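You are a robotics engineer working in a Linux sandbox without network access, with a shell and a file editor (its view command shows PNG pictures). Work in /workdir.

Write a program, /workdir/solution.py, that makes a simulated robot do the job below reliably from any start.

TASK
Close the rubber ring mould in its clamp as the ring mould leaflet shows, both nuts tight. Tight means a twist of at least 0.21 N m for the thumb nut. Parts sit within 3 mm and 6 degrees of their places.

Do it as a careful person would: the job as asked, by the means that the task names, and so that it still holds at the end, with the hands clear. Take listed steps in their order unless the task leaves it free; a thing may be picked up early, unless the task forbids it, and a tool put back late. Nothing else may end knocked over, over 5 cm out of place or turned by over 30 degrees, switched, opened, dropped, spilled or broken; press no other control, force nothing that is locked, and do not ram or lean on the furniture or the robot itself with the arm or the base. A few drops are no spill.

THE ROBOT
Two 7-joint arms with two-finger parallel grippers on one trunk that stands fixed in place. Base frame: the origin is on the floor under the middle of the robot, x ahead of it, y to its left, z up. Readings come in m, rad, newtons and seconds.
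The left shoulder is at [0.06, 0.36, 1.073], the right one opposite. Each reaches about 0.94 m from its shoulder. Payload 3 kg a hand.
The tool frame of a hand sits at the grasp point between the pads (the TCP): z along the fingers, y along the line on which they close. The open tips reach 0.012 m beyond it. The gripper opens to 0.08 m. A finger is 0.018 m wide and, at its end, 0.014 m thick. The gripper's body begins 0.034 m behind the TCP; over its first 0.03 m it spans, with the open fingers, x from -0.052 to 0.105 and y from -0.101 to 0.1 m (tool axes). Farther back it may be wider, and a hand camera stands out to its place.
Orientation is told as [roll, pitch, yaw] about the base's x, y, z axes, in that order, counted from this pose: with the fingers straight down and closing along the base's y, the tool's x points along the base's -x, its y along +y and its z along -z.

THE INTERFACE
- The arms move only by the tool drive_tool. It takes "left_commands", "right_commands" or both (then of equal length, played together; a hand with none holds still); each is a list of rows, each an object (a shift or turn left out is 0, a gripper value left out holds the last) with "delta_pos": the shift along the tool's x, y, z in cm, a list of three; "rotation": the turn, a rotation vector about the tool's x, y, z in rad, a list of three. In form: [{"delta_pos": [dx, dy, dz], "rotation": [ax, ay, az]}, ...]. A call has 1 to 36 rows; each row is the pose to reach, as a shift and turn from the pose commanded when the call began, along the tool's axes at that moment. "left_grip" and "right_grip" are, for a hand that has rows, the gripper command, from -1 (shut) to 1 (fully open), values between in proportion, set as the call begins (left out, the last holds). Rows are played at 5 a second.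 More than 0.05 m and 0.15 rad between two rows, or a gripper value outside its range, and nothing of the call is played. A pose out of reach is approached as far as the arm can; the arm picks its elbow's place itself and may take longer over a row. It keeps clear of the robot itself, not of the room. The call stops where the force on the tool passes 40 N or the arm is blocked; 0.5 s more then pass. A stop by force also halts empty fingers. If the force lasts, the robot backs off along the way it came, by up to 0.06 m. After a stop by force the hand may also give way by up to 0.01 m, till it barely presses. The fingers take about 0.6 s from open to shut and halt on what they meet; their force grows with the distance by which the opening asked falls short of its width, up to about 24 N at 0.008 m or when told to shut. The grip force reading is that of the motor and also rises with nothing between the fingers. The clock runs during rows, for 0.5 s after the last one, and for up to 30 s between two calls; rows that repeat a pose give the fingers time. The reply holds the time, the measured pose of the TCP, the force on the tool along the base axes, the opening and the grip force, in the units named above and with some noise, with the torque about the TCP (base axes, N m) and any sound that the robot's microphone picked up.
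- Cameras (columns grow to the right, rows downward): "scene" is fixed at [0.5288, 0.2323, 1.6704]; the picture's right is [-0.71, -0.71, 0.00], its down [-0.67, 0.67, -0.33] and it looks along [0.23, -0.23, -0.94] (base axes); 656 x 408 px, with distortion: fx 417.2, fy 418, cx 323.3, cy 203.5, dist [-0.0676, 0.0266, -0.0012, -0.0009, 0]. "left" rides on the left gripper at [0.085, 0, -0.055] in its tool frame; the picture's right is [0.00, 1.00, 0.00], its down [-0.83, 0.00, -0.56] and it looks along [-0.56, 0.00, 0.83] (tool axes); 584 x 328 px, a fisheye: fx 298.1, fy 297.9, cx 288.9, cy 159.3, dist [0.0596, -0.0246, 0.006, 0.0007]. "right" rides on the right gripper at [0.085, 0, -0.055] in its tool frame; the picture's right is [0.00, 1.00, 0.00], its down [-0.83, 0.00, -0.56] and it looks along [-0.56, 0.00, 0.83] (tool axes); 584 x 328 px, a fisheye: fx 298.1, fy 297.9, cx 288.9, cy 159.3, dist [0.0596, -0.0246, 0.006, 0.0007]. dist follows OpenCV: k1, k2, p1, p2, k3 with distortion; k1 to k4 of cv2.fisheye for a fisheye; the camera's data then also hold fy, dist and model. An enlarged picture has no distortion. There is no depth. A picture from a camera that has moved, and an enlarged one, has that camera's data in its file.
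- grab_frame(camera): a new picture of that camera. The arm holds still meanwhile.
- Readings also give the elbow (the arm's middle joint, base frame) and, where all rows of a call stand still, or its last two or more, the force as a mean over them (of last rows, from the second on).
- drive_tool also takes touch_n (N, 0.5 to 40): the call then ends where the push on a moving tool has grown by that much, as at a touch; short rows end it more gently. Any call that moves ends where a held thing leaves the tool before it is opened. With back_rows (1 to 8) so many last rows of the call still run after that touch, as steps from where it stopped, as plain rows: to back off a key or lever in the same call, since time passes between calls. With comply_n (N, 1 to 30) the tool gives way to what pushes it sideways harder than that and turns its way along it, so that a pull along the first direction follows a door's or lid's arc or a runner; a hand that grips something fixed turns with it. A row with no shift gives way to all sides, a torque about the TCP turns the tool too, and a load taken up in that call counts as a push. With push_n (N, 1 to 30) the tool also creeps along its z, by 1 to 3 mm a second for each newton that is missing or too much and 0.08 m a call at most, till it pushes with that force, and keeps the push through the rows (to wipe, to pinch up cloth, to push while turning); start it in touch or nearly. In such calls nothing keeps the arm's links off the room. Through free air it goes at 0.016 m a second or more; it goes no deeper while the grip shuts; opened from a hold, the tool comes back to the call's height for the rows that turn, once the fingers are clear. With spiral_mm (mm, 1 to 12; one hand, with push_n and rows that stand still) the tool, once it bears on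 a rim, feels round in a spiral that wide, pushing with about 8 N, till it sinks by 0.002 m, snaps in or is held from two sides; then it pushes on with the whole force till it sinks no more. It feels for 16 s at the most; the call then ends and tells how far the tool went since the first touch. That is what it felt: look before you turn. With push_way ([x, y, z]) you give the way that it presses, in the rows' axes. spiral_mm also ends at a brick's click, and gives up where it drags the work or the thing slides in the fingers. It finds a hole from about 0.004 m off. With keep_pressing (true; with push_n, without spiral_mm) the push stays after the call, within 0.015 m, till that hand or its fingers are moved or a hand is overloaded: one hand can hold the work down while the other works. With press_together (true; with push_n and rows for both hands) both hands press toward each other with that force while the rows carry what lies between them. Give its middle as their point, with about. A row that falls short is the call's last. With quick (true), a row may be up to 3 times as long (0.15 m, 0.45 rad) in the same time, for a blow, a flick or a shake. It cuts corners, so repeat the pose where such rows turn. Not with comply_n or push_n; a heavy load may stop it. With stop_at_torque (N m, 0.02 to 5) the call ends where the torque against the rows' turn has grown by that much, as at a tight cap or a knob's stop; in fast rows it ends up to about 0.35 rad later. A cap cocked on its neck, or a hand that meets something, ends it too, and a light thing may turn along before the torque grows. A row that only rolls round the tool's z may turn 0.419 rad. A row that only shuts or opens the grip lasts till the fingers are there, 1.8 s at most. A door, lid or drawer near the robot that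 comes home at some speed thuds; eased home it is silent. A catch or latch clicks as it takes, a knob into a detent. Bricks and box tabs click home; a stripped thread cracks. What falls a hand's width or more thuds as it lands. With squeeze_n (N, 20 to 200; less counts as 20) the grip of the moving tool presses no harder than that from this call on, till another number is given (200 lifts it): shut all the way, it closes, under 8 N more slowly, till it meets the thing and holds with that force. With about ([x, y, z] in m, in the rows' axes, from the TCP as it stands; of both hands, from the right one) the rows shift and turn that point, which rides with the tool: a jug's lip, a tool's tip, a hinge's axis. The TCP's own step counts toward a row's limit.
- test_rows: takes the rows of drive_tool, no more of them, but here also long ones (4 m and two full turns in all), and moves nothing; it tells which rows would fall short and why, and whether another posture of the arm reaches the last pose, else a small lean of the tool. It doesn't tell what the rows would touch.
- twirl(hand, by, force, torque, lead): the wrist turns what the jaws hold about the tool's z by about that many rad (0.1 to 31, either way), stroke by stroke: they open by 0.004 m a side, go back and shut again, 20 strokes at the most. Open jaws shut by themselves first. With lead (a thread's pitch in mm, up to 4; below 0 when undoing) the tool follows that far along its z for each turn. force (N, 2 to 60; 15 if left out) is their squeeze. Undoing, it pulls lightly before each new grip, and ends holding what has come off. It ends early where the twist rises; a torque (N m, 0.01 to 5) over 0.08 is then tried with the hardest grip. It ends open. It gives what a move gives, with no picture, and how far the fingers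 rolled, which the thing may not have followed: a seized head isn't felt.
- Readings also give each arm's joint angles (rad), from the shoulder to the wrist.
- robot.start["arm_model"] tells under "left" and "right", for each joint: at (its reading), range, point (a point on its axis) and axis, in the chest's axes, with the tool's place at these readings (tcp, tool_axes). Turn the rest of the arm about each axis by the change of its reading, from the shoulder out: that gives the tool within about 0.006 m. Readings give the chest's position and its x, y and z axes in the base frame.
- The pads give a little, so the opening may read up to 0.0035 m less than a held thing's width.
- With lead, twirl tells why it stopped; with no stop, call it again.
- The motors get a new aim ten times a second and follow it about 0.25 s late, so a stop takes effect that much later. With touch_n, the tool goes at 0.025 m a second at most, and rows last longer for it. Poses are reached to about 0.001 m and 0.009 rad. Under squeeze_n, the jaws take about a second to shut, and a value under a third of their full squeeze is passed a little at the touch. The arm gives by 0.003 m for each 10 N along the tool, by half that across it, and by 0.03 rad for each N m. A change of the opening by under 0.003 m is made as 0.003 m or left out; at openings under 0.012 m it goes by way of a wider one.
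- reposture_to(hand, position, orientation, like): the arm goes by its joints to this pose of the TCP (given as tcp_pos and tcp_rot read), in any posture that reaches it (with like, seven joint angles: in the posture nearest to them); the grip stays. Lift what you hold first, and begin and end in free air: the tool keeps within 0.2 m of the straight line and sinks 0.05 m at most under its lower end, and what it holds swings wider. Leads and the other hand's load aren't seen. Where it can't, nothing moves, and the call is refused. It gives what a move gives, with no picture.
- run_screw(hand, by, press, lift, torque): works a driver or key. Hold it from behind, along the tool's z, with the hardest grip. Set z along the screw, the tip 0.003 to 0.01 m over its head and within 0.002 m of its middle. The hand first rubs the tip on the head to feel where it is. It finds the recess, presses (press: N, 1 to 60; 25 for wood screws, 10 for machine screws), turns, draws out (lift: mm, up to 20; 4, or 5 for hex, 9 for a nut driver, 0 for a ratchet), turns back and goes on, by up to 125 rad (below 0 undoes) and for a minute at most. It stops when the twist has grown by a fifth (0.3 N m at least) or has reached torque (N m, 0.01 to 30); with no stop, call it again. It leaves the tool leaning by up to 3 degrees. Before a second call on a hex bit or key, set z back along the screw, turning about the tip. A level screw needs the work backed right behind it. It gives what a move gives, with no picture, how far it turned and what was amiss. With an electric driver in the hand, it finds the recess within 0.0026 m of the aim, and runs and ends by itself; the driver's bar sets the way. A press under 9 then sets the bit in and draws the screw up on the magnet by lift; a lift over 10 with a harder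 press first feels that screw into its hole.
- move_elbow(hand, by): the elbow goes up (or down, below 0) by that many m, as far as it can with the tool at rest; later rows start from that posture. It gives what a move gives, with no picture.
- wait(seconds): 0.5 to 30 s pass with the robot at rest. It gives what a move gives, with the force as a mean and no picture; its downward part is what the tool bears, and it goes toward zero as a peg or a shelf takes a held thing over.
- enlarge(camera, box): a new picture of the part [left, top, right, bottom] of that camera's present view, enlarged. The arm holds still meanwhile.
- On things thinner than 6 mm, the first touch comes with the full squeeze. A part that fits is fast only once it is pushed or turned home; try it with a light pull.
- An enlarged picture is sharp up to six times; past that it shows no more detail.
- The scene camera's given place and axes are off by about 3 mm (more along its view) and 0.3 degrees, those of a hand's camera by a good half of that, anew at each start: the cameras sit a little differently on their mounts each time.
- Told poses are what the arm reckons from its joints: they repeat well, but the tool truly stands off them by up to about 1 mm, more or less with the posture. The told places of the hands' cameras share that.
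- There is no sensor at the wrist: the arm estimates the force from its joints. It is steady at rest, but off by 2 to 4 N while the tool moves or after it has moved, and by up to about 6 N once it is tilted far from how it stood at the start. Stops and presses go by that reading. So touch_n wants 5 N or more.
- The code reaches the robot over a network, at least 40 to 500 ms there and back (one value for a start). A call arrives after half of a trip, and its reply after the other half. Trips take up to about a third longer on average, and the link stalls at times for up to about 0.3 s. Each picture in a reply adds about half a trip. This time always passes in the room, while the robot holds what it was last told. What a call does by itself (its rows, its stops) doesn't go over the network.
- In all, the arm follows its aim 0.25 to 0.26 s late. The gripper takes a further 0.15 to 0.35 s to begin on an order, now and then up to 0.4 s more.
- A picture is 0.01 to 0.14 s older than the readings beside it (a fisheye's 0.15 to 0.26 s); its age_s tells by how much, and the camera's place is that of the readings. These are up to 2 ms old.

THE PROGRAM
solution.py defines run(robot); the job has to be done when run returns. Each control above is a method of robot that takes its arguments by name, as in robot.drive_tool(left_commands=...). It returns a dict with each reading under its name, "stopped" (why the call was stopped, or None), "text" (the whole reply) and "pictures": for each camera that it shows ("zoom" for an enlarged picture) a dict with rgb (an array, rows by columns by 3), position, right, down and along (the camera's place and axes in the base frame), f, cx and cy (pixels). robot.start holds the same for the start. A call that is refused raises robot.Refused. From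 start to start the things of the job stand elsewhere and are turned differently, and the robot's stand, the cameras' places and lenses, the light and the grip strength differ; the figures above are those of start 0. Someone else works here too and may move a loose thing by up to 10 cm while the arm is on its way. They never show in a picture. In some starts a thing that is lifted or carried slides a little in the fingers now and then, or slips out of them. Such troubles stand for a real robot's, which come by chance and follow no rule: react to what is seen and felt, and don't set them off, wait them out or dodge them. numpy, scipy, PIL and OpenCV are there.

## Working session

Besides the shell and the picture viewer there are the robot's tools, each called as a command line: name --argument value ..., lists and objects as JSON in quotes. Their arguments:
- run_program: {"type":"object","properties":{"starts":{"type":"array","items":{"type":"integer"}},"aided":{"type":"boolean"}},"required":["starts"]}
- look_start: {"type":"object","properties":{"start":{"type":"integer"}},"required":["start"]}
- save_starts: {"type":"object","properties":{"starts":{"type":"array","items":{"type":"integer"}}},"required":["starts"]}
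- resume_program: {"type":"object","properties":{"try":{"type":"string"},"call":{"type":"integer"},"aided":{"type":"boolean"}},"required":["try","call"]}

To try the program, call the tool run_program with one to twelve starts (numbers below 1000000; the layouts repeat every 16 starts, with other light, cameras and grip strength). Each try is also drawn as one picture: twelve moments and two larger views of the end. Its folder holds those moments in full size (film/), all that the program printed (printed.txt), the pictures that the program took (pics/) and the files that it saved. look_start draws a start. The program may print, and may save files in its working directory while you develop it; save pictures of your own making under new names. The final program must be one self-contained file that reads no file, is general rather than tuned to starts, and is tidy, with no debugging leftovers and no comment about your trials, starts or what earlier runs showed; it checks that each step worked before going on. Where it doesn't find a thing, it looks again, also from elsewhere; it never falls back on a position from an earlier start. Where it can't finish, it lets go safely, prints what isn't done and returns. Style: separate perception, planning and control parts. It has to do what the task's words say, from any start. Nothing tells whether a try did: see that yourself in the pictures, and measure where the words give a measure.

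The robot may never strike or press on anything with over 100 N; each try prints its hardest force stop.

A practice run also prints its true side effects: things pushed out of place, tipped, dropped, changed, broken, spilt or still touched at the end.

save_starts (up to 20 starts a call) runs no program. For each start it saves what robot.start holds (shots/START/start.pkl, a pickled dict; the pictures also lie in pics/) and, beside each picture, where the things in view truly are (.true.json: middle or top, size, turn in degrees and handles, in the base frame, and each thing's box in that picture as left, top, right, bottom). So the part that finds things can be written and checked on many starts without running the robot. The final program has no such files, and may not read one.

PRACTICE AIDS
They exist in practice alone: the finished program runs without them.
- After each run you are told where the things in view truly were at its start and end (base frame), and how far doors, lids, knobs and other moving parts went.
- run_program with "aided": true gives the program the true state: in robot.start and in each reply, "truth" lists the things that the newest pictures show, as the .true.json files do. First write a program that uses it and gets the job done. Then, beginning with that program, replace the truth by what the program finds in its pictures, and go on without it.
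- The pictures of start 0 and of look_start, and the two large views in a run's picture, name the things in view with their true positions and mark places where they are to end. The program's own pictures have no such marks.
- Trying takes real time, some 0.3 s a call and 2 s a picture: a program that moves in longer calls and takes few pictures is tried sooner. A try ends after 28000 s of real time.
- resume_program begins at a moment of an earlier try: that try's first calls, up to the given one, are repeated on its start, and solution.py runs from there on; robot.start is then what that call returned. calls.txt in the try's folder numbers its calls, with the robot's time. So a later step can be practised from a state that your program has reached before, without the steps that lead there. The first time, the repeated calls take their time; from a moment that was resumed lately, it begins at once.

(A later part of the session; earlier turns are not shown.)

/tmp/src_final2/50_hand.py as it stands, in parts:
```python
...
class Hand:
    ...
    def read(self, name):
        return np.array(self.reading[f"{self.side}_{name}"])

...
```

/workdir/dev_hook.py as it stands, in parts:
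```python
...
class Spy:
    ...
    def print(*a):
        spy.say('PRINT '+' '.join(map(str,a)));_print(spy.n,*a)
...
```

```bash
cd /workdir; cat src/60_job.py
```

```text
class Job:
    """Carries the steps out, looking before and checking after each."""

    TROUBLES_ALLOWED, MOVES_ALLOWED = 14, 24
    STAND_OFF, SAFE_HEIGHT = 5 * MM, STUD_TOP + 15 * MM
    SEATED, FULLY_SEATED, NUT_PLAY, PAD_GIVE = 2.8 * MM, 1.2 * MM, 0.7 * MM, 1.2 * MM
    LIGHT_PUSH, DRAGGING_FORCE, FIRM_PUSH = 9.0, 18.0, 30.0
    RUNNING_TORQUE, SNUG_TORQUE, LEAST_TORQUE, FULL_TORQUE = 0.08, 0.2, 0.32, 0.45
    REST_POSTURE = (-0.41, -0.5, 0.0, 2.5, 0.0, 1.1, -0.41)
    SIDE_STEPS = ((0, 0), (0.9, 0), (-0.9, 0), (0, 1.3), (0, -1.3), (1.8, 0), (-1.8, 0))

    def __init__(self, robot):
        self.hands = {side: Hand(robot, side) for side in ("right", "left")}
        self.scene = Scene()
        self.planner = Planner(self.scene, {side: hand.reach for side, hand in self.hands.items()})
        self.working_side = self.picked_at = None
        self.calibrated = self.label_known = self.nuts_tight = False

    def terrain(self):
        return Terrain(self.scene)

    def park(self, hand):
        shoulder = hand.reach.shoulder
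        rest = make_pose(shoulder + (0.32, 0.14 * np.sign(shoulder[1]), 0.0), FINGERS_DOWN)
        if hand.is_at(rest, 0.02):
            return
        try:
            self.fly(hand, rest)
        except FellShort:
            hand.rise(rest[2, 3] - hand.pose[2, 3])
        if hand.pose[2, 3] > rest[2, 3] - 0.12:
            hand.straighten(rest, self.REST_POSTURE)
        if not hand.is_at(rest, 0.02):
            raise FellShort(f"the {hand.side} arm does not get out of the way")

    def fly(self, hand, goal):
        if self.scene.clutter is None:
            hand.follow(hand.path_to(goal, 0.042), grip=1.0)
        else:
            hand.travel(goal, self.terrain(), FULL_OPENING)

    def take_hand(self, side):
        for other in self.hands.values():
            if other.side != side:
                self.park(other)
        self.working_side = side
        return self.hands[side]

    # ---- looking ----

    def look_from(self, side, tools, points=None):
        hand, views = self.take_hand(side), []
        for tool in tools:
            self.fly(hand, tool)
            views.append(hand.look(points))
        return views

    def survey(self):
        """Look the table over with both hands, and again from elsewhere if something is not found."""
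        views = []
        for hand in self.hands.values():
            if self.working_side:
                self.park(hand)
        for round_number in range(len(Viewpoints.SURVEY_ROUNDS)):
            for side, hand in self.hands.items():
                views += self.look_from(side, hand.viewpoints.survey(round_number, hand.reach.shoulder[2] + 0.097))
            missing = self.scene.survey(views)
            if not missing:
                return
        if self.scene.clamp in missing:
            raise Lost("the clamp was not found")

    def touch_table(self):
        """Feel how high the table is."""
        side, tool = self.planner.bare_spot()
        hand = self.take_hand(side)
        hand.travel(raised(tool, 24 * MM), self.terrain(), 0.02)
        touched = hand.feel_down(hand.pose, 48 * MM)
        self.scene.set_table(hand.pose[2, 3] - FINGER_TIP)
        hand.rise(HOVER)
        if not touched:
            raise Lost("the table is not as high as it looked")

    def calibrate(self, hand):
        """Find how the camera sits on the hand from views all round one part."""
        scene, terrain = self.scene, self.terrain()
        rounds = {thing: hand.viewpoints.all_round(thing.position, 0.19, terrain) for thing in (scene.pink, scene.yellow, scene.plate)
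                  if thing in scene.loose and thing.stands}
        thing = max(rounds, key=lambda thing: len(rounds[thing]) + 2 * min(hand.reach.slack(thing.pose @ grip_pose(PINK, 0)), 0.15), default=None)
        if thing is None or len(rounds[thing]) < 3:
            return
        hand.mount_error = np.eye(4)
        views = self.look_from(hand.side, rounds[thing], corners_of((thing.shape.solids, thing.pose)))
        others = scene.bodies_near(thing.position, [thing])
        resting = flat_pose(*thing.position[:2], scene.table, yaw_of(thing.pose))
        fits = [fit_mount(views, thing.shape, resting @ flat_pose(yaw=turn), others) for turn in look_alike_turns(thing.shape)]
        error, pose, support = max(fits, key=lambda fit: fit[2])
        if support < CLEAR_SUPPORT or np.linalg.norm(error[:3, 3]) > 7 * MM:
            raise Lost(f"the views of the {thing.name} do not agree")
        hand.mount_error = error
        thing.pose = flat_pose(*pose[:2, 3], scene.table, yaw_of(pose))

    def calibrate_cameras(self):
        self.touch_table()
        for hand in sorted(self.hands.values(), key=lambda hand: hand.side != self.working_side):
            self.calibrate(hand)
        self.calibrated = True

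    def bring_camera(self, target, normal=None):
        """Take the better placed camera to look at the target from the side of the normal; returns its hand, or None."""
        terrain = self.terrain()
        tools = {side: tool for side, hand in self.hands.items() if (tool := hand.viewpoints.facing(target, normal, terrain)) is not None}
        if not tools:
            return None
        side = max(tools, key=lambda side: self.hands[side].reach.slack(tools[side]) + 0.05 * (side == self.working_side))
        hand = self.take_hand(side)
        self.fly(hand, tools[side])
        return hand

    def look_at_stack(self, hand):
        view = hand.look(corners_of(*[(thing.shape.solids, thing.pose) for thing in self.scene.stack]))
        if self.scene.plate in self.scene.mounted and self.scene.update_plate(view):
            raise Lost("the plate has moved on its studs")
        if not self.scene.update_stack(view):
            raise Lost("the clamp is not where it was")
        return view

    def look_for_brass(self, spot, suspect):
        """Look closely at a spot of the table; returns whether a brass part was found there."""
        hand = self.bring_camera(spot)
        surroundings = corners_of(([block(0.11, 0.11, 0.0, BUSH.height)], flat_pose(*spot[:2], self.scene.table)))
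        return hand is not None and self.scene.identify(hand.look(surroundings), spot, suspect)

    def search_for(self, part):
        """Look from all sides at each spot where the part may be; returns whether it was found."""
        for spot in self.scene.likely_spots(part):
            terrain = self.terrain()
            rounds = {side: hand.viewpoints.all_round(spot, 0.24, terrain) for side, hand in self.hands.items()}
            side = max(rounds, key=lambda side: len(rounds[side]) - np.linalg.norm(spot - self.hands[side].reach.shoulder))
            if len(rounds[side]) > 1 and self.scene.find_astray(part, self.look_from(side, rounds[side]), spot):
                return True
        return False

    def look_closer(self):
        """Look where the survey cannot tell: in the place of the next part, at toppled brass, and for parts gone astray."""
        scene = self.scene
        thing, place = next((step for step in assembly_steps(scene) if step[0] not in scene.mounted), (None, None))
        if thing and self.label_known and (hand := self.bring_camera(place.pose[:3, 3])):
            sighted = thing.pose
            if not scene.find_in_place(thing, place, self.look_at_stack(hand), self.SEATED):
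                thing.pose = sighted
        for spot in next((scene.leads[part.shape] for part in scene.missing if part.shape.is_round), ()):
            for suspect in [part for part in scene.missing if part.shape.is_round][:1]:
                self.look_for_brass(spot, suspect)
        for part in scene.loose:
            if part.pose is None or part.lost_at is not None:
                self.search_for(part)

    def read_label(self):
        """Turn the clamp's frame so that the sprue comes to lie at the side with the label."""
        clamp, shares = self.scene.clamp, {}
        for side in (-1, 1):
            plain = any(share is not None and abs(share - 0.5) > 0.42 for share in shares.values())
            if not plain and (hand := self.bring_camera(transform(clamp.pose, (0, side * 0.03, 6 * MM)), side * clamp.pose[:3, 1])):
                shares[side] = self.scene.label_share(self.look_at_stack(hand), side)
        if all(share is None for share in shares.values()):
            raise Lost("neither long side of the clamp could be seen")
        front, back = (0.55 if shares.get(side) is None else shares[side] for side in (-1, 1))
        if back > front:
            clamp.pose = clamp.pose @ flat_pose(yaw=np.pi)
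        self.label_known = True

    def look_before_touching(self, hand, thing, tool, opening):
        """Hover over the tool pose and find the thing again; returns the tool pose to suit."""
        before, margin = thing.pose, 13 * MM if thing.shape.is_round else 4 * MM
        hand.travel(raised(tool, HOVER + (0.035 if thing is self.scene.clamp else 0.0)), self.terrain(), opening)
        if thing is self.scene.clamp:
            self.look_at_stack(hand)
        elif not self.scene.update_loose(thing, hand.look(corners_of((thing.shape.padded(margin), before)))):
            raise Lost(f"the {thing.name} is not where it was")
        if thing.pose is None or not is_near(thing.pose, before, 10 * MM, 0.3):
            raise Outdated(f"the {thing.name} lies otherwise than was planned for")
        return thing.pose @ inverse(before) @ tool

    # ---- handling ----

    def come_down(self, hand, thing, tool):
        """Lower the fingers beside the thing, feeling for anything in the way."""
        height = max(thing.shape.height - (TIP_HEIGHTS[thing.shape] if thing.stands else 0.0), 6 * MM) + self.STAND_OFF
        way = unit(tool[2, 1] * tool[:3, 1] - UP)
        if hand.feel_down(shifted(tool, -height * way), height, way=way) and hand.pose[2, 3] - tool[2, 3] > 2 * MM:
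            raise Lost(f"the fingers came down on something at the {thing.name}")

    def drag(self, drag):
        hand, thing = self.take_hand(drag.side), drag.thing
        self.come_down(hand, thing, self.look_before_touching(hand, thing, drag.start, drag.opening))
        hand.feel_down(hand.pose, np.linalg.norm(drag.shift) + FINGER_GAP, self.DRAGGING_FORCE, way=unit(drag.shift))
        hand.follow([shifted(hand.pose, -FINGER_GAP * unit(drag.shift))])
        hand.rise(HOVER)
        thing.pose = shifted(thing.pose, drag.shift)
        self.find_again(thing, lean_of(thing.pose) < 0.05)

    def pick(self, hand, move):
        thing = move.thing
        self.come_down(hand, thing, self.look_before_touching(hand, thing, thing.pose @ move.grip, opening_for(move.shape)))
        load_pose = inverse(move.grip)
        load_pose[[0, 2], 3] = (inverse(hand.pose) @ thing.pose)[[0, 2], 3]
        hand.grip(move.shape, load_pose)
        self.scene.held, self.picked_at = thing, hand.pose

    def over(self, hand, place, height):
        """The tool's pose at which its load is so high above the place."""
        return raised(place.pose, height) @ inverse(hand.load_pose)

    def measure_load(self, hand, place):
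        """Measure in one picture how the load sits in the fingers and where its place is."""
        solids = hand.load.padded(4 * MM)
        view = hand.look(corners_of((solids, hand.pose @ hand.load_pose), (solids, place.pose)))
        if not hand.refit_load(view, self.scene.bodies_near(place.pose[:3, 3])):
            raise Trouble(f"the {hand.load.name} has shifted in the fingers")
        if place.host and self.scene.mounted:
            self.scene.update_stack(view, IN_STACK, 2 * MM)

    def line_up(self, hand, place):
        """Bring the load above where it enters its place, with a look at the clamp on the way."""
        hand.rise(15 * MM)
        if place.host:
            terrain = self.terrain()
            hand.travel(hand.viewpoints.of_stack(self.scene, self.over(hand, place, 0.0), terrain, hand.skin, hand.blockers), terrain)
            self.look_at_stack(hand)
        hand.travel(self.over(hand, place, place.entry + 15 * MM), self.terrain())
        if place.host or not hand.load.is_round:
            self.measure_load(hand, place)

    def gap_left(self, hand, place):
        return hand.load.gap_under(hand.pose @ hand.load_pose, place.pose)

    def is_home(self, hand, place):
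        self.measure_load(hand, place)
        return self.gap_left(hand, place) < max(self.SEATED, place.loose_fit, place.push_fit)

    def pressed_home(self, hand, place, force, **options):
        hand.press(force, **options)
        return self.is_home(hand, place)

    def push_home(self, hand, place):
        """Lower the load into its place; where it catches, feel round for the way in or try a little to the side."""
        height = place.entry + self.STAND_OFF
        for shift in self.SIDE_STEPS:
            aside = replace(place, offset=place.offset @ flat_pose(*np.multiply(shift, MM)))
            hand.feel_down(self.over(hand, aside, height), height + (-1 * MM if place.loose_fit else 4 * MM))
            if place.host is None or (place.loose_fit and self.is_home(hand, place)) or self.pressed_home(hand, place, 12.0):
                return
            if not hand.load.soft and self.pressed_home(hand, place, 14.0, spiral_mm=3):
                return
            if self.gap_left(hand, place) < place.entry - 1.2 * MM and self.pressed_home(hand, place, 22.0, wiggle=hand.load.soft * MM):
                return
            hand.rise(height + 6 * MM - self.gap_left(hand, place))
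        raise Trouble(f"the {hand.load.name} does not go home")

    def hover_to_push(self, thing, spot):
        """Bring shut fingers above a spot of a mounted part; returns the hand and its pose with the tips on that spot."""
        side, tool = self.planner.push_at(thing, spot, self.working_side)
        hand = self.take_hand(side)
        hand.travel(raised(tool, HOVER), self.terrain(), 0.0)
        return hand, tool

    def press_from_above(self, thing, place, wiggle):
        """Push a part that stands in its seat fully home, drawing its top upright; returns the gap that is felt to be left."""
        top, wanted = (transform(pose, UP * thing.shape.height) for pose in (thing.pose, place.pose))
        hand, tool = self.hover_to_push(thing, np.append(top[:2], wanted[2]))
        hand.feel_down(raised(tool, place.push_fit + 3 * MM), place.push_fit + 16 * MM, self.FIRM_PUSH, 1 * MM)
        if hand.pose[2, 3] - tool[2, 3] + self.PAD_GIVE > self.FULLY_SEATED:
            hand.press(self.FIRM_PUSH, wiggle, (wanted - top) * (1, 1, 0))
        gap = hand.pose[2, 3] - tool[2, 3] + self.PAD_GIVE
        hand.rise(HOVER)
        return gap

    def seat_firmly(self, thing, place):
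        """Press the part in until it both feels and looks to be home."""
        for tolerance, wiggle in ((self.FULLY_SEATED, 1 * MM), (self.FULLY_SEATED, 2 * MM), (self.SEATED, 3 * MM)):
            felt_home = self.press_from_above(thing, place, wiggle) < tolerance
            self.check_in_place(thing, place, tolerance)
            if thing in self.scene.mounted:
                if felt_home:
                    return
                self.scene.mounted.remove(thing)

    def level_plate(self):
        """Push the plate, which has wedged on its studs, back down; where it hangs on, work it to and fro."""
        scene, plate = self.scene, self.scene.plate
        high_side = 25 * MM * np.clip(plate.pose[2, 0] / 0.05, -1, 1)
        hand, tool = self.hover_to_push(plate, transform(scene.plate_seat, (high_side, 0.0, PLATE_HEIGHT)))
        height = PLATE.gap_under(plate.pose, scene.plate_seat) + self.STAND_OFF
        hand.feel_down(raised(tool, height), height - 1 * MM, self.DRAGGING_FORCE, 1.5 * MM)
        if hand.pose[2, 3] - tool[2, 3] > scene.PLATE_PLAY:
            hand.press(self.LIGHT_PUSH, 2.5 * MM, (scene.clamp.position - plate.position) * (1, 1, 0))
        hand.rise(HOVER)
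        self.planner.note_failure(hand.side, [tool])
        plate.pose, self.nuts_tight = scene.plate_seat, False
        self.look_at_stack(hand)

    def let_go(self, hand, move, pose):
        hand.open_to(opening_for(move.shape))
        self.scene.put(move.thing, pose)
        self.scene.held = None
        hand.rise(HOVER)

    def slide(self, move):
        """Slide the clamp slowly along the table; it may lag behind the fingers, so all is looked over afterwards."""
        hand, clamp = self.take_hand(move.side), move.thing
        self.pick(hand, move)
        grip, hand.load = inverse(clamp.pose) @ hand.pose, None
        try:
            hand.follow([pose @ grip for pose in sweep(clamp.pose, move.place.pose, 1.3 * MM, 0.015)])
        finally:
            self.let_go(hand, move, levelled(hand.pose @ inverse(grip)))
        self.take_stock()

    def carry_out(self, move):
        hand, thing, place, was_level = self.take_hand(move.side), move.thing, move.place, lean_of(move.thing.pose) < 0.05
        self.pick(hand, move)
        self.line_up(hand, place)
        self.push_home(hand, place)
        self.let_go(hand, move, place.pose)
        if place.push_fit:
            self.seat_firmly(thing, place)
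        elif place.host:
            self.check_in_place(thing, place, self.SEATED)
        else:
            self.find_again(thing, was_level)

    def find_again(self, thing, was_level):
        """Look for a thing that was left on the table, if it may have rolled or settled."""
        found = self.look_for_brass(thing.position, thing) if thing.shape.is_round else was_level
        if not (found or self.search_for(thing)):
            raise Lost(f"the {thing.name} is not where it was left")

    def check_in_place(self, thing, place, tolerance):
        """Make sure that a part has stayed in its place, if need be from a second viewpoint."""
        hand = self.hands[self.working_side]
        if not self.scene.find_in_place(thing, place, self.look_at_stack(hand), tolerance):
            hand = self.bring_camera(place.pose[:3, 3]) or hand
            if not self.scene.find_in_place(thing, place, self.look_at_stack(hand), tolerance):
                raise Lost(f"the {thing.name} has not stayed in its place")

    # ---- the nuts ----

    def look_at_nut(self, nut):
        """Hover over a nut on its stud and measure it; returns the hand that is to turn it."""
        side, tool = self.planner.nut_grip(nut, self.working_side)
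        hand = self.take_hand(side)
        hand.travel(raised(tool, HOVER), self.terrain(), NUT.width + 4 * FINGER_GAP)
        if not self.scene.update_nut(nut, self.look_at_stack(hand)):
            self.scene.mounted.remove(nut)
            raise Lost("a nut is not on its stud")
        return hand

    def turn_nut(self, hand, nut, travel, torque):
        """Turn the nut down by the travel at the most; returns whether the twist rose to the torque."""
        yaw = yaw_of(nut.pose) + np.pi / 12
        yaw += np.round(wrapped(yaw_of(hand.pose @ make_pose(axes=FINGERS_DOWN)) - yaw) / NUT.period) * NUT.period
        self.come_down(hand, nut, flat_pose(*nut.position) @ grip_pose(NUT, yaw))
        height = hand.pose[2, 3]
        rose = hand.twirl(2 * np.pi * travel / THREAD_PITCH, torque)
        nut.pose = raised(nut.pose, min(max(hand.pose[2, 3] - height, -self.scene.play_under(nut)), 0.0))
        hand.rise(HOVER)
        return rose

    def run_down(self, nut):
        """Run the nut down to just above the plate, which it would tip if it bore on it alone; returns the hand over it."""
        for _ in range(4):
            hand = self.look_at_nut(nut)
            if self.scene.play_under(nut) < 2 * self.NUT_PLAY:
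                return hand
            self.turn_nut(hand, nut, self.scene.play_under(nut) - self.NUT_PLAY, self.RUNNING_TORQUE)
        raise Trouble("a nut does not run down")

    def tighten(self, nut, torque):
        """Turn the nut until its twist reaches the torque or, where the fingers slip first, one that is still ample."""
        for asked in (torque, *[self.LEAST_TORQUE] * 3):
            hand = self.look_at_nut(nut)
            if self.turn_nut(hand, nut, max(self.scene.play_under(nut), 0.0) + self.NUT_PLAY, min(asked, torque)):
                return
        raise Trouble("a nut does not come tight")

    def fasten(self):
        """Run both nuts down, then tighten them by turns so that the plate stays level."""
        first, second = self.scene.nuts
        self.run_down(second)
        hand = self.run_down(first)
        self.turn_nut(hand, first, self.scene.play_under(first) + 0.2 * MM, self.RUNNING_TORQUE)
        self.tighten(second, self.SNUG_TORQUE)
        for nut in (first, second) * 2:
            self.tighten(nut, self.FULL_TORQUE)
        self.look_at_nut(first)
        if max(map(self.scene.play_under, self.scene.nuts)) > self.NUT_PLAY:
            raise Trouble("a nut has jammed above the plate")
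        self.nuts_tight = True

    # ---- the whole job ----

    def rise_clear(self, hand):
        hand.rise(max(self.scene.table + self.SAFE_HEIGHT + FINGER_TIP - hand.pose[2, 3], 0.0) + (30 * MM if hand.load else 5 * MM))

    def put_back(self, hand):
        """Take the load back to where it was picked up, high enough to pass over anything."""
        self.rise_clear(hand)
        hand.travel(raised(self.picked_at, HOVER + 25 * MM), self.terrain())
        hand.feel_down(hand.pose, HOVER + 35 * MM)

    def get_clear(self, put_back=True):
        """Put down what is held, and lift the open hands above all things."""
        for hand in self.hands.values():
            if hand.load and put_back:
                self.put_back(hand)
            if hand.load or (self.scene.table and hand.pose[2, 3] < self.scene.table + self.SAFE_HEIGHT + FINGER_TIP):
                hand.open_to(min(hand.opening + 2 * FINGER_GAP, FULL_OPENING))
                self.rise_clear(hand)
        self.scene.held = None

    def take_stock(self):
        self.get_clear()
        self.survey()
        if not self.calibrated:
            self.calibrate_cameras()
        self.look_closer()

    def make_move(self, move):
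        tools = move.tools
        try:
            (self.drag if isinstance(move, Drag) else self.slide if move.slides else self.carry_out)(move)
        except Outdated as change:
            print(f"Planning anew: {change}.")
        except Trouble:
            self.planner.note_failure(move.side, tools)
            move.thing.lost_at = self.hands[move.side].pose[:3, 3]
            raise

    def assemble(self):
        for _ in range(self.MOVES_ALLOWED):
            if self.scene.plate_is_wedged:
                self.level_plate()
            if all(nut in self.scene.mounted for nut in self.scene.nuts) and not self.nuts_tight:
                self.fasten()
            if not self.left_to_do():
                return
            move = self.planner.clamp_move()
            if move is None and not self.label_known:
                self.read_label()
            self.make_move(move or self.planner.next_move())

    def withdraw(self):
        """Leave the table with empty hands."""
        for _ in range(3):
            with self.surviving():
                self.get_clear()
                for hand in self.hands.values():
                    self.park(hand)
                return
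        for hand in self.hands.values():
            if hand.load:
                with self.surviving():
                    hand.feel_down(hand.pose, hand.pose[2, 3] - self.scene.table)
                    self.get_clear(put_back=False)

    @contextmanager
    def surviving(self):
        """Whatever goes wrong inside is reported, and the program goes on so as to get the hands clear."""
        try:
            yield
        except Exception as trouble:
            print(f"Set back: {trouble}.")

    def left_to_do(self):
        steps = [f"the {part.name} is not in its place" for part in self.scene.parts if part not in self.scene.mounted]
        return steps + ([] if self.nuts_tight else ["the nuts are not tight"])

    def run(self):
        for _ in range(self.TROUBLES_ALLOWED):
            if self.left_to_do():
                with self.surviving():
                    self.take_stock()
                    self.assemble()
        self.withdraw()
        print(f"Not done: {'; '.join(self.left_to_do())}." if self.left_to_do() else "The mould is closed and both nuts are tight.")


def run(robot):
    Job(robot).run()
```

```bash
cd /workdir; cat src/00_head.py src/50_hand.py; cat dev_hook.py
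```

```text
"""Close the rubber ring mould in its clamp, in the order of the leaflet.

The file has five parts: geometry, the shapes of the things, perception, planning and control.
Lengths are in metres, poses are 4 x 4 matrices, and a part's origin is the middle of its underside.
"""
import copy
import itertools
from contextlib import contextmanager, suppress
from dataclasses import dataclass, field, replace
from functools import cached_property, lru_cache

import cv2
import numpy as np
from scipy import ndimage
from scipy.spatial.transform import Rotation

MM = 0.001


class Trouble(Exception):
    """A step did not work out."""


# ======================================================================================
# Control
# ======================================================================================

class Lost(Trouble):
    """Something is not where it was thought to be."""


class Outdated(Trouble):
    """A plan no longer suits what is seen."""


class FellShort(Trouble):
    """An arm could not take a pose."""


def camera_pose(picture):
    axes = Rotation.from_matrix(np.array([picture["right"], picture["down"], picture["along"]]).T).as_matrix()
    return make_pose(picture["position"], axes)


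def grip_command(opening):
    return 2 * opening / FULL_OPENING - 1


class Hand:
    """One arm with its gripper and its camera."""

    ROWS_PER_CALL, REST_ROWS = 34, 2
    TOUCH, LIGHT_SQUEEZE, HARD_SQUEEZE = 7.0, 15.0, 60.0

    def __init__(self, robot, side):
        self.robot, self.side, self.reading = robot, side, robot.start
        self.reach = Reach(robot.start["arm_model"][side], np.array(robot.start["chest position"]))
        self.lens = robot.start["pictures"][side]
        self.camera_on_tool = inverse(self.pose) @ camera_pose(self.lens)
        self.viewpoints = Viewpoints(self.reach, self.camera_on_tool)
        self.mount_error = np.eye(4)
        self.load, self.load_pose = None, None

    def read(self, name):
        return np.array(self.reading[f"{self.side}_{name}"])

    @property
    def pose(self):
        return make_pose(self.read("tcp_pos"), Rotation.from_euler("xyz", self.read("tcp_rot")).as_matrix() @ FINGERS_DOWN)

    @property
    def opening(self):
        return float(self.read("gripper_width"))

    @property
    def roll(self):
        return self.reach.roll_of_joint(self.read("joint angles")[6])

    @property
    def blockers(self):
        """The hand's solids and its load's, with their poses in the tool's frame."""
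        return [(hand_solids(self.opening), np.eye(4))] + ([(self.load.solids, self.load_pose)] if self.load else [])

    @property
    def skin(self):
        load = [transform(self.load_pose, solid.skin(8 * MM)) for solid in self.load.solids] if self.load else []
        return np.concatenate([hand_skin(round(self.opening, 3))] + load)

    def holds(self, shape):
        return -4.5 * MM < self.opening - shape.width < 2.5 * MM

    def path_to(self, goal, step):
        return self.reach.path(self.pose, self.roll, goal, step)

    def play(self, poses, grip=None, **options):
        """One call through the poses, which count from the measured pose; returns why it was stopped, or None."""
        steps = [inverse(self.pose) @ pose for pose in poses]
        rows = [{"delta_pos": (100 * step[:3, 3]).tolist(), "rotation": rotation_vector(step).tolist()} for step in steps]
        if grip is not None:
            options[f"{self.side}_grip"] = grip
        self.reading = self.robot.drive_tool(**{f"{self.side}_commands": rows}, **options)
        if self.load and not self.holds(self.load):
            self.load = None
            raise Lost("the part slipped out of the fingers")
        return self.reading["stopped"]

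    def follow(self, poses, grip=None):
        """Go through the poses in free air and come to rest on the last."""
        for first in range(0, len(poses), self.ROWS_PER_CALL):
            stretch = poses[first:first + self.ROWS_PER_CALL]
            for _ in range(3):
                if self.play(stretch + [stretch[-1]] * self.REST_ROWS, grip):
                    raise Lost(f"the {self.side} hand met something on its way")
                if self.is_at(stretch[-1], 3 * MM):
                    break
                stretch = self.path_to(stretch[-1], 0.03)[:self.ROWS_PER_CALL]
            if not self.is_at(stretch[-1], 5 * MM):
                raise FellShort(f"the {self.side} arm fell short of a pose")

    def is_at(self, pose, tolerance):
        return is_near(self.pose, pose, tolerance, 11 * tolerance)

    def straighten(self, goal, posture):
        """Go by the joints to an upright pose if the arm is not there yet or its elbow has wandered round."""
        if abs(self.read("joint angles")[2]) > 0.25 or not self.is_at(goal, 0.02):
            with suppress(self.robot.Refused):
                self.reading = self.robot.reposture_to(hand=self.side, position=goal[:3, 3].tolist(), orientation=[0.0, 0.0, 0.0], like=list(posture))

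    def travel(self, goal, terrain, opening=None):
        skin = self.skin if opening is None else np.concatenate([self.skin, hand_skin(opening)])
        poses = route(self.reach, terrain, self.pose, self.roll, goal, skin, 0.03 if self.load else 0.042)
        self.follow(poses, None if opening is None else grip_command(opening))

    def rise(self, height):
        """Go straight up by the height, or as far as the arm can."""
        with suppress(FellShort):
            self.follow(self.path_to(raised(self.pose, height), 0.015))

    def feel_down(self, start, depth, force=TOUCH, step=3 * MM, way=-UP):
        """Go to a pose nearby, and down from it by the depth until the force is felt; returns whether it was."""
        for _ in range(3):
            if not self.is_at(start, 1.2 * MM):
                self.follow(self.path_to(start, 0.015))
        count = int(np.clip(np.ceil(depth / step), 1, self.ROWS_PER_CALL))
        return bool(self.play([shifted(start, way * depth * (row + 1) / count) for row in range(count)], touch_n=force))

    def press(self, force, wiggle=0.0, shift=(0, 0, 0), **options):
        """Press straight down where the tool stands, if asked shifting it and working it so far to and fro."""
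        steps = np.diag([wiggle, wiggle, 0, 0, 0, 0.025])[[5, 0, 1]] if wiggle else []
        middle = shifted(self.pose, shift)
        poses = [nudged(middle, sign * step) for step in steps for sign in (1, 1, -1, -1)]
        self.play(poses + [middle] * 5, push_n=force, push_way=(-UP @ self.pose[:3, :3]).tolist(), **options)

    def move_fingers(self, opening):
        """Drive the fingers to the opening, and once more if a jolt has halted them."""
        if self.play([self.pose], grip_command(opening)):
            self.play([self.pose], grip_command(opening))

    def open_to(self, opening):
        """Open the fingers; a round load is first left to steady itself between them."""
        load, self.load = self.load, None
        if load and load.is_round:
            self.play([self.pose] * 12, grip_command(load.width + 2.2 * MM))
        self.move_fingers(opening)

    def grip(self, shape, load_pose):
        self.move_fingers(0.0)
        if not self.holds(shape):
            raise Lost(f"the fingers did not close on the {shape.name}")
        self.load, self.load_pose = shape.squeezed_to(self.opening), load_pose

    def twirl(self, angle, torque):
        """Turn a nut clockwise by the angle; returns whether the twist rose to the torque first."""
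        squeeze = self.HARD_SQUEEZE if torque > 0.1 else self.LIGHT_SQUEEZE
        while angle > 0.15:
            self.reading = self.robot.twirl(hand=self.side, by=min(angle, 31.0), force=squeeze, torque=torque, lead=THREAD_PITCH / MM)
            reason = self.reading["stopped"]
            if reason and "twist" in reason:
                return True
            if reason or self.reading["fingers rolled"] < 0.1:
                raise Trouble(f"a nut could not be turned ({reason})")
            angle -= self.reading["fingers rolled"]
        return False

    def look(self, points=None):
        """An undistorted picture that takes in the points, or as much as the lens does."""
        size = np.array(self.lens["rgb"].shape[1::-1])
        middle, half = size / 2, size[1] / 2
        if points is not None:
            local = transform(inverse(self.pose @ self.camera_on_tool), points)
            off_axis = np.arctan2(np.linalg.norm(local[:, :2], axis=1), local[:, 2])
            pixels = (self.lens["cx"], self.lens["cy"]) + self.lens["f"] * off_axis[:, None] * unit(local[:, :2])
            low, high = np.clip(pixels.min(0), 0, size), np.clip(pixels.max(0), 0, size)
            middle, half = (low + high) / 2, np.clip((high - low).max() / 2 + 14, size[0] / 12, half)
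        corner = np.rint(np.clip(middle - half, 0, size - 2 * int(half))).astype(int)
        box = [*corner.tolist(), *(corner + 2 * int(half)).tolist()]
        picture = self.robot.enlarge(camera=self.side, box=box)["pictures"]["zoom"]
        return View(picture, camera_pose(picture) @ self.mount_error, [(solids, self.pose @ pose) for solids, pose in self.blockers])

    def refit_load(self, view, others):
        """Measure how the load sits in the fingers, unless it is hidden; returns False if it is not there."""
        bare = copy.copy(view)
        bare.blockers = view.blockers[:1]
        if share_shown(bare, self.load, self.pose @ self.load_pose, others) < 0.12:
            return True
        pose, support = fit_held(bare, self.load, self.pose @ self.load_pose, self.pose[:3, :3], others)
        if support > FAIR_SUPPORT:
            self.load_pose = inverse(self.pose) @ pose
        return support > FAIR_SUPPORT




# ---------------- dev ----------------
import zlib, pickle, traceback, time, json
np.set_printoptions(precision=1, suppress=True, linewidth=200)
TN={'yellow mould half':'yellow mould half','pink mould half':'pink mould half','pressure plate':'pressure plate','clamp':'mould clamp','slim core':'slim brass core','stout core':'stout brass core','sprue bush':'brass sprue bush','thumb nut':'thumb nut'}
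CAP=900
class Spy:
    def __init__(s,robot):
        s.r=robot;s.start=robot.start;s.Refused=robot.Refused;s.n=0;s.truth=robot.start.get('truth');s.t=0;s.log=open('log.txt','w')
    def __getattr__(s,name):
        f=getattr(s.r,name)
        def call(**k):
            if s.n>CAP: raise KeyboardInterrupt('cap')
            r=f(**k);s.n+=1
            if r.get('truth'): s.truth=r['truth']
            s.t=r.get('time',s.t)
            if name!='enlarge':
                side=k.get('hand') or ('left' if 'left_commands' in k else 'right')
                opt={a:(round(b,2) if isinstance(b,float) else b) for a,b in k.items() if 'commands' not in a and a!='push_way'}
                g=lambda n:np.array(r.get(f'{side}_{n}',0))
                tail=' '.join(l for l in r['text'].split('\n') if not l.startswith(('left_','right_','chest','time','stops so far')) and 'joints allow' not in l)[:400].replace('the force on the tool changed by as much as was asked','TOUCH').split('; the commanded pose now')[0]
                s.say(f"  {name} {side[0]} n={len(k.get(side+'_commands',[]))} {opt} p={g('tcp_pos')*1e3} F={g('contact_force')} Mz={g('moment')[2] if g('moment').size>1 else 0:.2f} w={g('gripper_width')*1e3:.1f}/{g('grip_force'):.0f} j3={g('joint angles')[2]:.2f} j7={g('joint angles')[6]:.2f} ez={g('elbow')[2]:.2f} | {tail}")
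            return r
        return call
    def say(s,x): s.log.write(f'{s.n:3d} {s.t:5.0f} {x}\n');s.log.flush()
def terr(spy,shape,pose):
    c=[t for t in (spy.truth or []) if t['name']==TN[shape.name]]
    if not c: return ''
    mid=transform(pose,UP*(0.036 if shape.name=='clamp' else shape.height/2))
    t=min(c,key=lambda t:np.linalg.norm(np.array(t['centre'])-mid))
    return f"err={(mid-t['centre'])*1e3} {np.degrees(wrapped(yaw_of(pose)-np.radians(t['yaw']),2*np.pi if shape.name=='clamp' else shape.period)) if shape.period else 0:.1f}"
VIEWS=[];LAST=[None,None]
def install(spy):
    global fit_pose
    _fit=fit_pose
    def fit(views,shape,pose,leeway,others=(),*a,**k):
        p,s=_fit(views,shape,pose,leeway,others,*a,**k)
        if not QUIET: 
            spy.say(f"    fit {shape.name} v{len(views)} sup={s:.2f} d={pose_difference(p,pose)[:3]*1e3} r={np.degrees(pose_difference(p,pose)[3:])} {terr(spy,shape,p)}")
            v=views[-1]
            if LAST[0]!=spy.n: LAST[:]=spy.n,cv2.imencode('.jpg',v.rgb,[1,88])[1]
            VIEWS.append((spy.n,dict(n=spy.n,jpg=LAST[1],f=v.focal,c=v.centre,camera=v.camera,name=shape.name,p0=pose,p=p,s=s,
                px=v.project(transform(p,visible_edges(v,shape,p,others)[:,:3])).astype(np.float32)),shape,pose,p,s))
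        return p,s
    fit_pose=fit
    def wrap(cls,name,quiet=False,show=lambda *a:''):
        f=getattr(cls,name)
        def g(self,*a,**k):
            if quiet: QUIET.append(1)
            else: spy.say(f'{name} {show(*a)}')
            try: r=f(self,*a,**k)
            finally:
                if quiet: QUIET.pop()
            if quiet: spy.say(f'{name} -> {[t.name for t in r] if isinstance(r,list) else r}')
            return r
        setattr(cls,name,g)
    wrap(Scene,'survey',True);wrap(Scene,'label_share',True);wrap(Job,'calibrate',True)
    _ml=Job.measure_load
    def ml(self,hand,place):
        b=hand.pose@hand.load_pose;_ml(self,hand,place);a=hand.pose@hand.load_pose
        spy.say(f'    MEAS slid={pose_difference(a,b)[:3]*1e3} off={pose_difference(a,place.pose)[:3]*1e3} r={np.degrees(pose_difference(a,place.pose)[3:])}')
    Job.measure_load=ml
    _fp=Scene.find_in_place
    def fp(self,thing,place,view,tol):
        k=len(VIEWS);r=_fp(self,thing,place,view,tol)
        spy.say(f"    INPLACE {thing.name} {r} mounted={thing in self.mounted} {[(round(float(v[4][2,3]-place.pose[2,3])*1e3,1),round(float(np.degrees(lean_of(v[4])))),round(v[5],2)) for v in VIEWS[k:k+2]+VIEWS[-1:]]}");return r
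    Scene.find_in_place=fp
    _id=Scene.identify
    def idf(self,view,spot,suspect):
        QUIET.append(1);r=_id(self,view,spot,suspect);QUIET.pop()
        spy.say(f"    IDENT {suspect.name} {r} {[(t.name,t.position*1e3,round(np.degrees(lean_of(t.pose))),terr(spy,t.shape,t.pose)) for t in self.loose if t.shape.is_round and t.pose is not None]}");return r
    Scene.identify=idf
    _fa=Scene.find_astray
    def fa(self,thing,views,spot):
        QUIET.append(1);r=_fa(self,thing,views,spot);QUIET.pop()
        spy.say(f"    ASTRAY {thing.name} v{len(views)} spot={spot[:2]*1e3} {r} "+(f"mid={transform(thing.pose,UP*thing.shape.height/2)*1e3} lean={np.degrees(lean_of(thing.pose)):.0f} roll={np.degrees(np.arcsin(thing.pose[2,1])):.0f} {terr(spy,thing.shape,thing.pose)} " if r else '')+str([(t['centre'],t['tilt']) for t in (spy.truth or []) if t['name']==TN[thing.name]]))
        if r: fit_pose(views,thing.shape,thing.pose,ON_TABLE,self.bodies([thing]))
        return r
    Scene.find_astray=fa
    _st=Scene.set_table
    def st(self,z): spy.say(f'    TABLE {self.table*1e3:.1f} -> {z*1e3:.1f}');_st(self,z)
    Scene.set_table=st
    _sv=Job.surviving
    @contextmanager
    def sv(self):
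        with _sv(self):
            try: yield
            except Trouble: raise
            except Exception:
                spy.say(traceback.format_exc());print('UNEXPECTED');raise
    Job.surviving=sv
    _fm=fit_mount
    def fm(*a):
        r=_fm(*a);spy.say(f'    MOUNT {r[0][:3,3]*1e3} {np.degrees(rotation_vector(r[0]))*10} z={r[1][2,3]*1e3:.1f} sup={r[2]:.2f}');return r
    globals()['fit_mount']=fm
    _un=Scene.update_nut
    def un(self,nut,view):
        QUIET.append(1);ok=_un(self,nut,view);QUIET.pop()
        p,s=fit_pose([view],NUT,nut.pose,ON_STUD,self.bodies_near(nut.position,[nut]))
        spy.say(f"    NUT ok={ok} play={self.play_under(nut)*1e3:.2f} {[(t['name'][:5],t['foot_top_z'],t['tilt'],t['yaw']) for t in (spy.truth or []) if ('nut' in t['name'] or 'plate' in t['name']) and t['centre'][2]>.78]}")
        return ok
    Scene.update_nut=un
    wrap(Job,'carry_out',show=lambda m:f"{m.thing.name} {m.side} cost={m.cost:.1f} host={m.place.host and m.place.host.name} tilt={[round(np.pi-lean_of(t),2) for t in m.tools]}")
    for n in('drag','slide','press_from_above','line_up','push_home','let_go','read_label','run_down','fasten','put_back','tighten','withdraw'):
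        if hasattr(Job,n): wrap(Job,n,show=lambda *a:' '.join(str(x) for x in a if isinstance(x,Exception)))
QUIET=[]
def dump():
    pickle.dump([v[1] for v in VIEWS],open('fits.pkl','wb'))
STATES={};RESUME=None
def things(job): return [job.scene.clamp]+job.scene.parts
def checkpoint(job,spy,start):
    sc=job.scene;T=things(job)
    STATES[spy.n]=zlib.compress(pickle.dumps(dict(poses=[t.pose for t in T],lost=[t.lost_at for t in T],mounted=[T.index(t) for t in sc.mounted],table=sc.table,clutter=sc.clutter.astype(np.float16),bare=np.packbits(sc.bare),
        mounts={s:h.mount_error for s,h in job.hands.items()},flags={k:v for k,v in vars(job).items() if isinstance(v,(bool,str,int,float))},start=start)),1)
def restore(job,st,spy):
    sc=job.scene;T=things(job)
    for t,p in zip(T,st['poses']): t.pose=p
    for t,p in zip(T,st.get('lost',())): t.lost_at=p
    sc.mounted=[T[i] for i in st['mounted']];sc.table=st['table'];sc.clutter=st['clutter'].astype(np.float32)
    sc.bare=np.unpackbits(st['bare']).reshape(Grid.SHAPE)>0
    for s,h in job.hands.items(): h.mount_error=st['mounts'][s];h.reading=spy.r.start
    vars(job).update(st['flags']);job.calibrated=True
def run(robot):
    global print
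    import zlib,base64
    spy=Spy(robot);install(spy)
    _print=print
    def print(*a):
        spy.say('PRINT '+' '.join(map(str,a)));_print(spy.n,*a)
    if RESUME:
        spy.n,st=pickle.loads(zlib.decompress(base64.b64decode(RESUME)));start=st['start']
        spy.start=dict(start,pictures={s:dict(p,rgb=np.zeros((328,584,3),np.uint8)) for s,p in start['pictures'].items()})
    else:
        start={k:v for k,v in robot.start.items() if k not in('truth','pictures')}
        start['pictures']={s:{k:v for k,v in robot.start['pictures'][s].items() if k!='rgb'} for s in('left','right')}
    job=Job(spy)
    for name in('carry_out','slide','fasten','drag','run_down','tighten','take_stock','search_for'):
        def w(name=name,f=getattr(Job,name,None)):
            def g(self,*a,**k):
                self.scene.clutter is None or checkpoint(self,spy,start);return f(self,*a,**k)
            return g
        if hasattr(Job,name): setattr(Job,name,w())
    try:
        if RESUME:
            restore(job,st,spy)
            _s=Job.survey;_g=Job.get_clear
            def skip(self): Job.survey=_s;Job.get_clear=_g
            Job.survey=skip;Job.get_clear=lambda self:None
        if 'chaos' in globals(): chaos(job,spy)
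        if 'experiment' in globals(): experiment(job,spy)
        else: job.run()
    except BaseException as e:
        spy.say(traceback.format_exc());print('EXC',repr(e))
        if job.scene.clutter is not None: checkpoint(job,spy,start)
    dump();open('states.z','wb').write(zlib.compress(pickle.dumps(STATES),1))
```

```bash
cd /workdir; grep -n "def grip_pose" -A14 src/*.py; grep -n "^NUT\b\|^NUT =\|TIP_HEIGHTS =\|FINGER_TIP\b.*=\|^HOVER\|FINGER_GAP.*=" src/*.py | head; ls runs/057_start163 runs/057_start163/film; cat runs/057_start163/*.txt | grep -iv "s drive_tool\|s enlarge\|s twirl\|s repost" | head -40; ls shots | head; python - <<'E'
import json,glob
f=sorted(glob.glob('/workdir/shots/*/pics/*scene*.true.json'))[0]
print(open(f).read()[:1500])
E
```

```text
src/47_plan.py:155:def grip_pose(shape, yaw, tilt=0.0, offset=0.0):
src/47_plan.py-156-    return flat_pose(yaw=yaw) @ make_pose((-offset, 0, tool_height(TIP_HEIGHTS[shape], tilt)), tool_axes(0.0, tilt))
src/47_plan.py-157-
src/47_plan.py-158-
src/47_plan.py-159-def pressing_pose(axes, point):
src/47_plan.py-160-    """The tool pose with these axes at which the lowest part of the shut fingertips lies on the point."""
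src/47_plan.py-161-    lowest = np.array([9 * MM * np.clip(-10 * axes[2, 0], -1, 1), 0.0, FINGER_TIP])
src/47_plan.py-162-    return make_pose(point - axes @ lowest, axes)
src/47_plan.py-163-
src/47_plan.py-164-
src/47_plan.py-165-def as_gripped(shape, grip):
src/47_plan.py-166-    """The shape with the width that it has between the fingers: a toppled part may be taken by its ends."""
src/47_plan.py-167-    span = np.ptp(corners_of((shape.solids, inverse(grip)))[:, 1])
src/47_plan.py-168-    return replace(shape, width=span, soft=False) if span > shape.width + 2 * MM and shape is not CLAMP else shape
src/47_plan.py-169-
src/20_shapes.py:133:FINGER_TIP = 12 * MM
src/20_shapes.py:146:        fingers.append(block(19 * MM, 15 * MM, -9 * MM, FINGER_TIP, y=side * (half + 7 * MM)))
src/47_plan.py:1:FINGER_GAP = 4 * MM
src/47_plan.py:2:HOVER = 45 * MM
src/47_plan.py:3:TIP_HEIGHTS = {CLAMP: 13.5 * MM, YELLOW: 6 * MM, PINK: 2.5 * MM, PLATE: 2 * MM, STOUT: 10 * MM, SLIM: 10 * MM,
src/47_plan.py:530:        tools = [flat_pose(*spot, self.scene.table + FINGER_TIP) @ make_pose(axes=FINGERS_DOWN) for spot in spots]
src/60_job.py:197:        hand.feel_down(hand.pose, np.linalg.norm(drag.shift) + FINGER_GAP, self.DRAGGING_FORCE, way=unit(drag.shift))
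runs/057_start163:
calls.txt
film
film.png
pics
printed.txt
solution.py

runs/057_start163/film:
00_0s.png
01_49s.png
02_88s.png
03_117s.png
04_164s.png
05_227s.png
06_325s.png
07_456s.png
08_802s.png
09_958s.png
10_1140s.png
11_1320s.png
Set back: the stout core is not where it was.
Set back: the part slipped out of the fingers.
Set back: a nut has jammed above the plate.
The mould is closed and both nuts are tight.
0
1
10
11
12
13
14
15
2
3
{"time_s": 0.0, "things": [{"name": "mould clamp", "centre": [0.764, 0.002, 0.776], "size": [0.15, 0.09, 0.072], "yaw": -3.0, "tilt": 0, "foot_top_z": [0.74, 0.812], "box": [286, 166, 357, 235]}, {"name": "yellow mould half", "centre": [0.642, 0.108, 0.748], "size": [0.072, 0.05, 0.016], "yaw": 103.0, "tilt": 0, "foot_top_z": [0.74, 0.756], "box": [308, 248, 345, 288]}, {"name": "pink mould half", "centre": [0.736, 0.148, 0.748], "size": [0.072, 0.05, 0.016], "yaw": -25.0, "tilt": 0, "foot_top_z": [0.74, 0.756], "box": [269, 233, 299, 270]}, {"name": "pressure plate", "centre": [0.606, -0.031, 0.744], "size": [0.14, 0.052, 0.008], "yaw": -93.0, "tilt": 0, "foot_top_z": [0.74, 0.748], "box": [350, 209, 409, 265]}, {"name": "slim brass core", "centre": [0.758, 0.222, 0.751], "size": [0.015, 0.015, 0.023], "yaw": -47.0, "tilt": 0, "foot_top_z": [0.74, 0.763], "box": [249, 262, 257, 271]}, {"name": "stout brass core", "centre": [0.607, 0.304, 0.751], "size": [0.02, 0.02, 0.023], "yaw": -114.0, "tilt": 0, "foot_top_z": [0.74, 0.763], "box": [267, 339, 278, 349]}, {"name": "brass sprue bush", "centre": [0.835, -0.176, 0.757], "size": [0.016, 0.016, 0.034], "yaw": 112.0, "tilt": 0, "foot_top_z": [0.74, 0.774], "box": [348, 125, 355, 135]}, {"name": "thumb nut", "centre": [0.83, -0.106, 0.747], "size": [0.03, 0.03, 0.015], "yaw": -139.0, "tilt":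 0, "foot_top_z": [0.74, 0.755], "box": [327, 145, 340, 158]}, {"name": "thumb nut", "centre": [0.584, -0.17, 0.747], "size": [0.03, 0.03, 0.
```

```bash
cd /workdir; sed -n 1,10p src/47_plan.py; grep -n "NUT" src/20_shapes.py; grep -n "def nut_grip" -A16 src/47_plan.py; grep -n "def tool_height" -A4 src/*.py;  grep -n "def tool_axes" -A4 src/*.py; ls runs/057_start163/pics | tail -5; cat $(ls runs/057_start163/pics/*.json | tail -1)| head -c 1500
```

```text
FINGER_GAP = 4 * MM
HOVER = 45 * MM
TIP_HEIGHTS = {CLAMP: 13.5 * MM, YELLOW: 6 * MM, PINK: 2.5 * MM, PLATE: 2 * MM, STOUT: 10 * MM, SLIM: 10 * MM,
               NUT: 4 * MM, BUSH: 21 * MM}
GRIP_OFFSETS = {CLAMP: (9 * MM,), YELLOW: (0.0, 6 * MM, -6 * MM), PINK: (0.0, 6 * MM, -6 * MM), PLATE: (0.0, 6 * MM, -6 * MM)}
TILTS = (0.0, -0.2, 0.2, -0.35, 0.35, -0.5, -0.65)
TIPPING_TILTS = ((-0.87, 0.51), (0.51, -0.87))
RIGHT_ANGLE_TILTS = ((0.51, 0.51 - np.pi / 2),)
STEADY_TILTS = tuple(zip(TILTS, TILTS))
DRAG_HEIGHTS = (2 * MM, BASE_TOP + 2 * MM, RIB_TOP + 2 * MM)
127:CLAMP, PLATE, BUSH, NUT = clamp_shape(), plate_shape(), bush_shape(), nut_shape()
449:    def nut_grip(self, nut, favoured):
450-        """The hand and its upright pose for turning a nut on its stud."""
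451-        terrain, pose = Terrain(self.scene, [nut]), flat_pose(*nut.position, yaw_of(nut.pose))
452-        inward = heading_of(self.scene.clamp.position - nut.position) - yaw_of(pose)
453-        options = [(cost + 0.3 * (side != favoured) + 0.2 * abs(wrapped(yaw - inward)), side, yaw) for side in self.reaches
454-                   for yaw, cost in self.grip_costs(side, terrain, NUT, pose, grip_yaws(NUT), 0.0, 0.0).items()]
455-        if not options:
456-            raise Trouble("a nut is out of reach")
457-        _, side, yaw = min(options)
458-        return side, pose @ grip_pose(NUT, yaw)
459-
460-    def push_at(self, thing, spot, favoured):
461-        """A hand, and its most upright pose with the shut fingertips on a spot of a mounted part."""
462-        tools = [pressing_pose(tool_axes(yaw, tilt), spot) for tilt in TILTS for yaw in ALL_YAWS]
463-        return self.handiest(tools, Terrain(self.scene, [thing]), 0.0, f"the {thing.name}", favoured)
464-
465-    def job_cost(self, clamp_move):
src/47_plan.py:150:def tool_height(tips, tilt):
src/47_plan.py-151-    """How high the TCP is when the lowest corner of the tilted fingers is at the height tips."""
src/47_plan.py-152-    return tips + FINGER_TIP * np.cos(tilt) + 9.5 * MM * abs(np.sin(tilt))
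src/47_plan.py-153-
src/47_plan.py-154-
src/10_geometry.py:29:def tool_axes(yaw, tilt=0.0):
src/10_geometry.py-30-    """Fingers down, turned by yaw, then tipped away from the camera's side by tilt."""
src/10_geometry.py-31-    return rotation(UP * yaw) @ rotation([0, -tilt, 0]) @ FINGERS_DOWN
src/10_geometry.py-32-
src/10_geometry.py-33-
396_zoom.png
400_zoom.json
400_zoom.png
410_zoom.json
410_zoom.png
{"position": [0.4825, -0.0571, 0.9166], "right": [-0.0045, 1.0, -0.0007], "down": [0.8269, 0.0041, 0.5624], "along": [0.5624, 0.0019, -0.8269], "f": 548.0, "cx": 269.4, "cy": 348.3, "age_s": 0.205}
```

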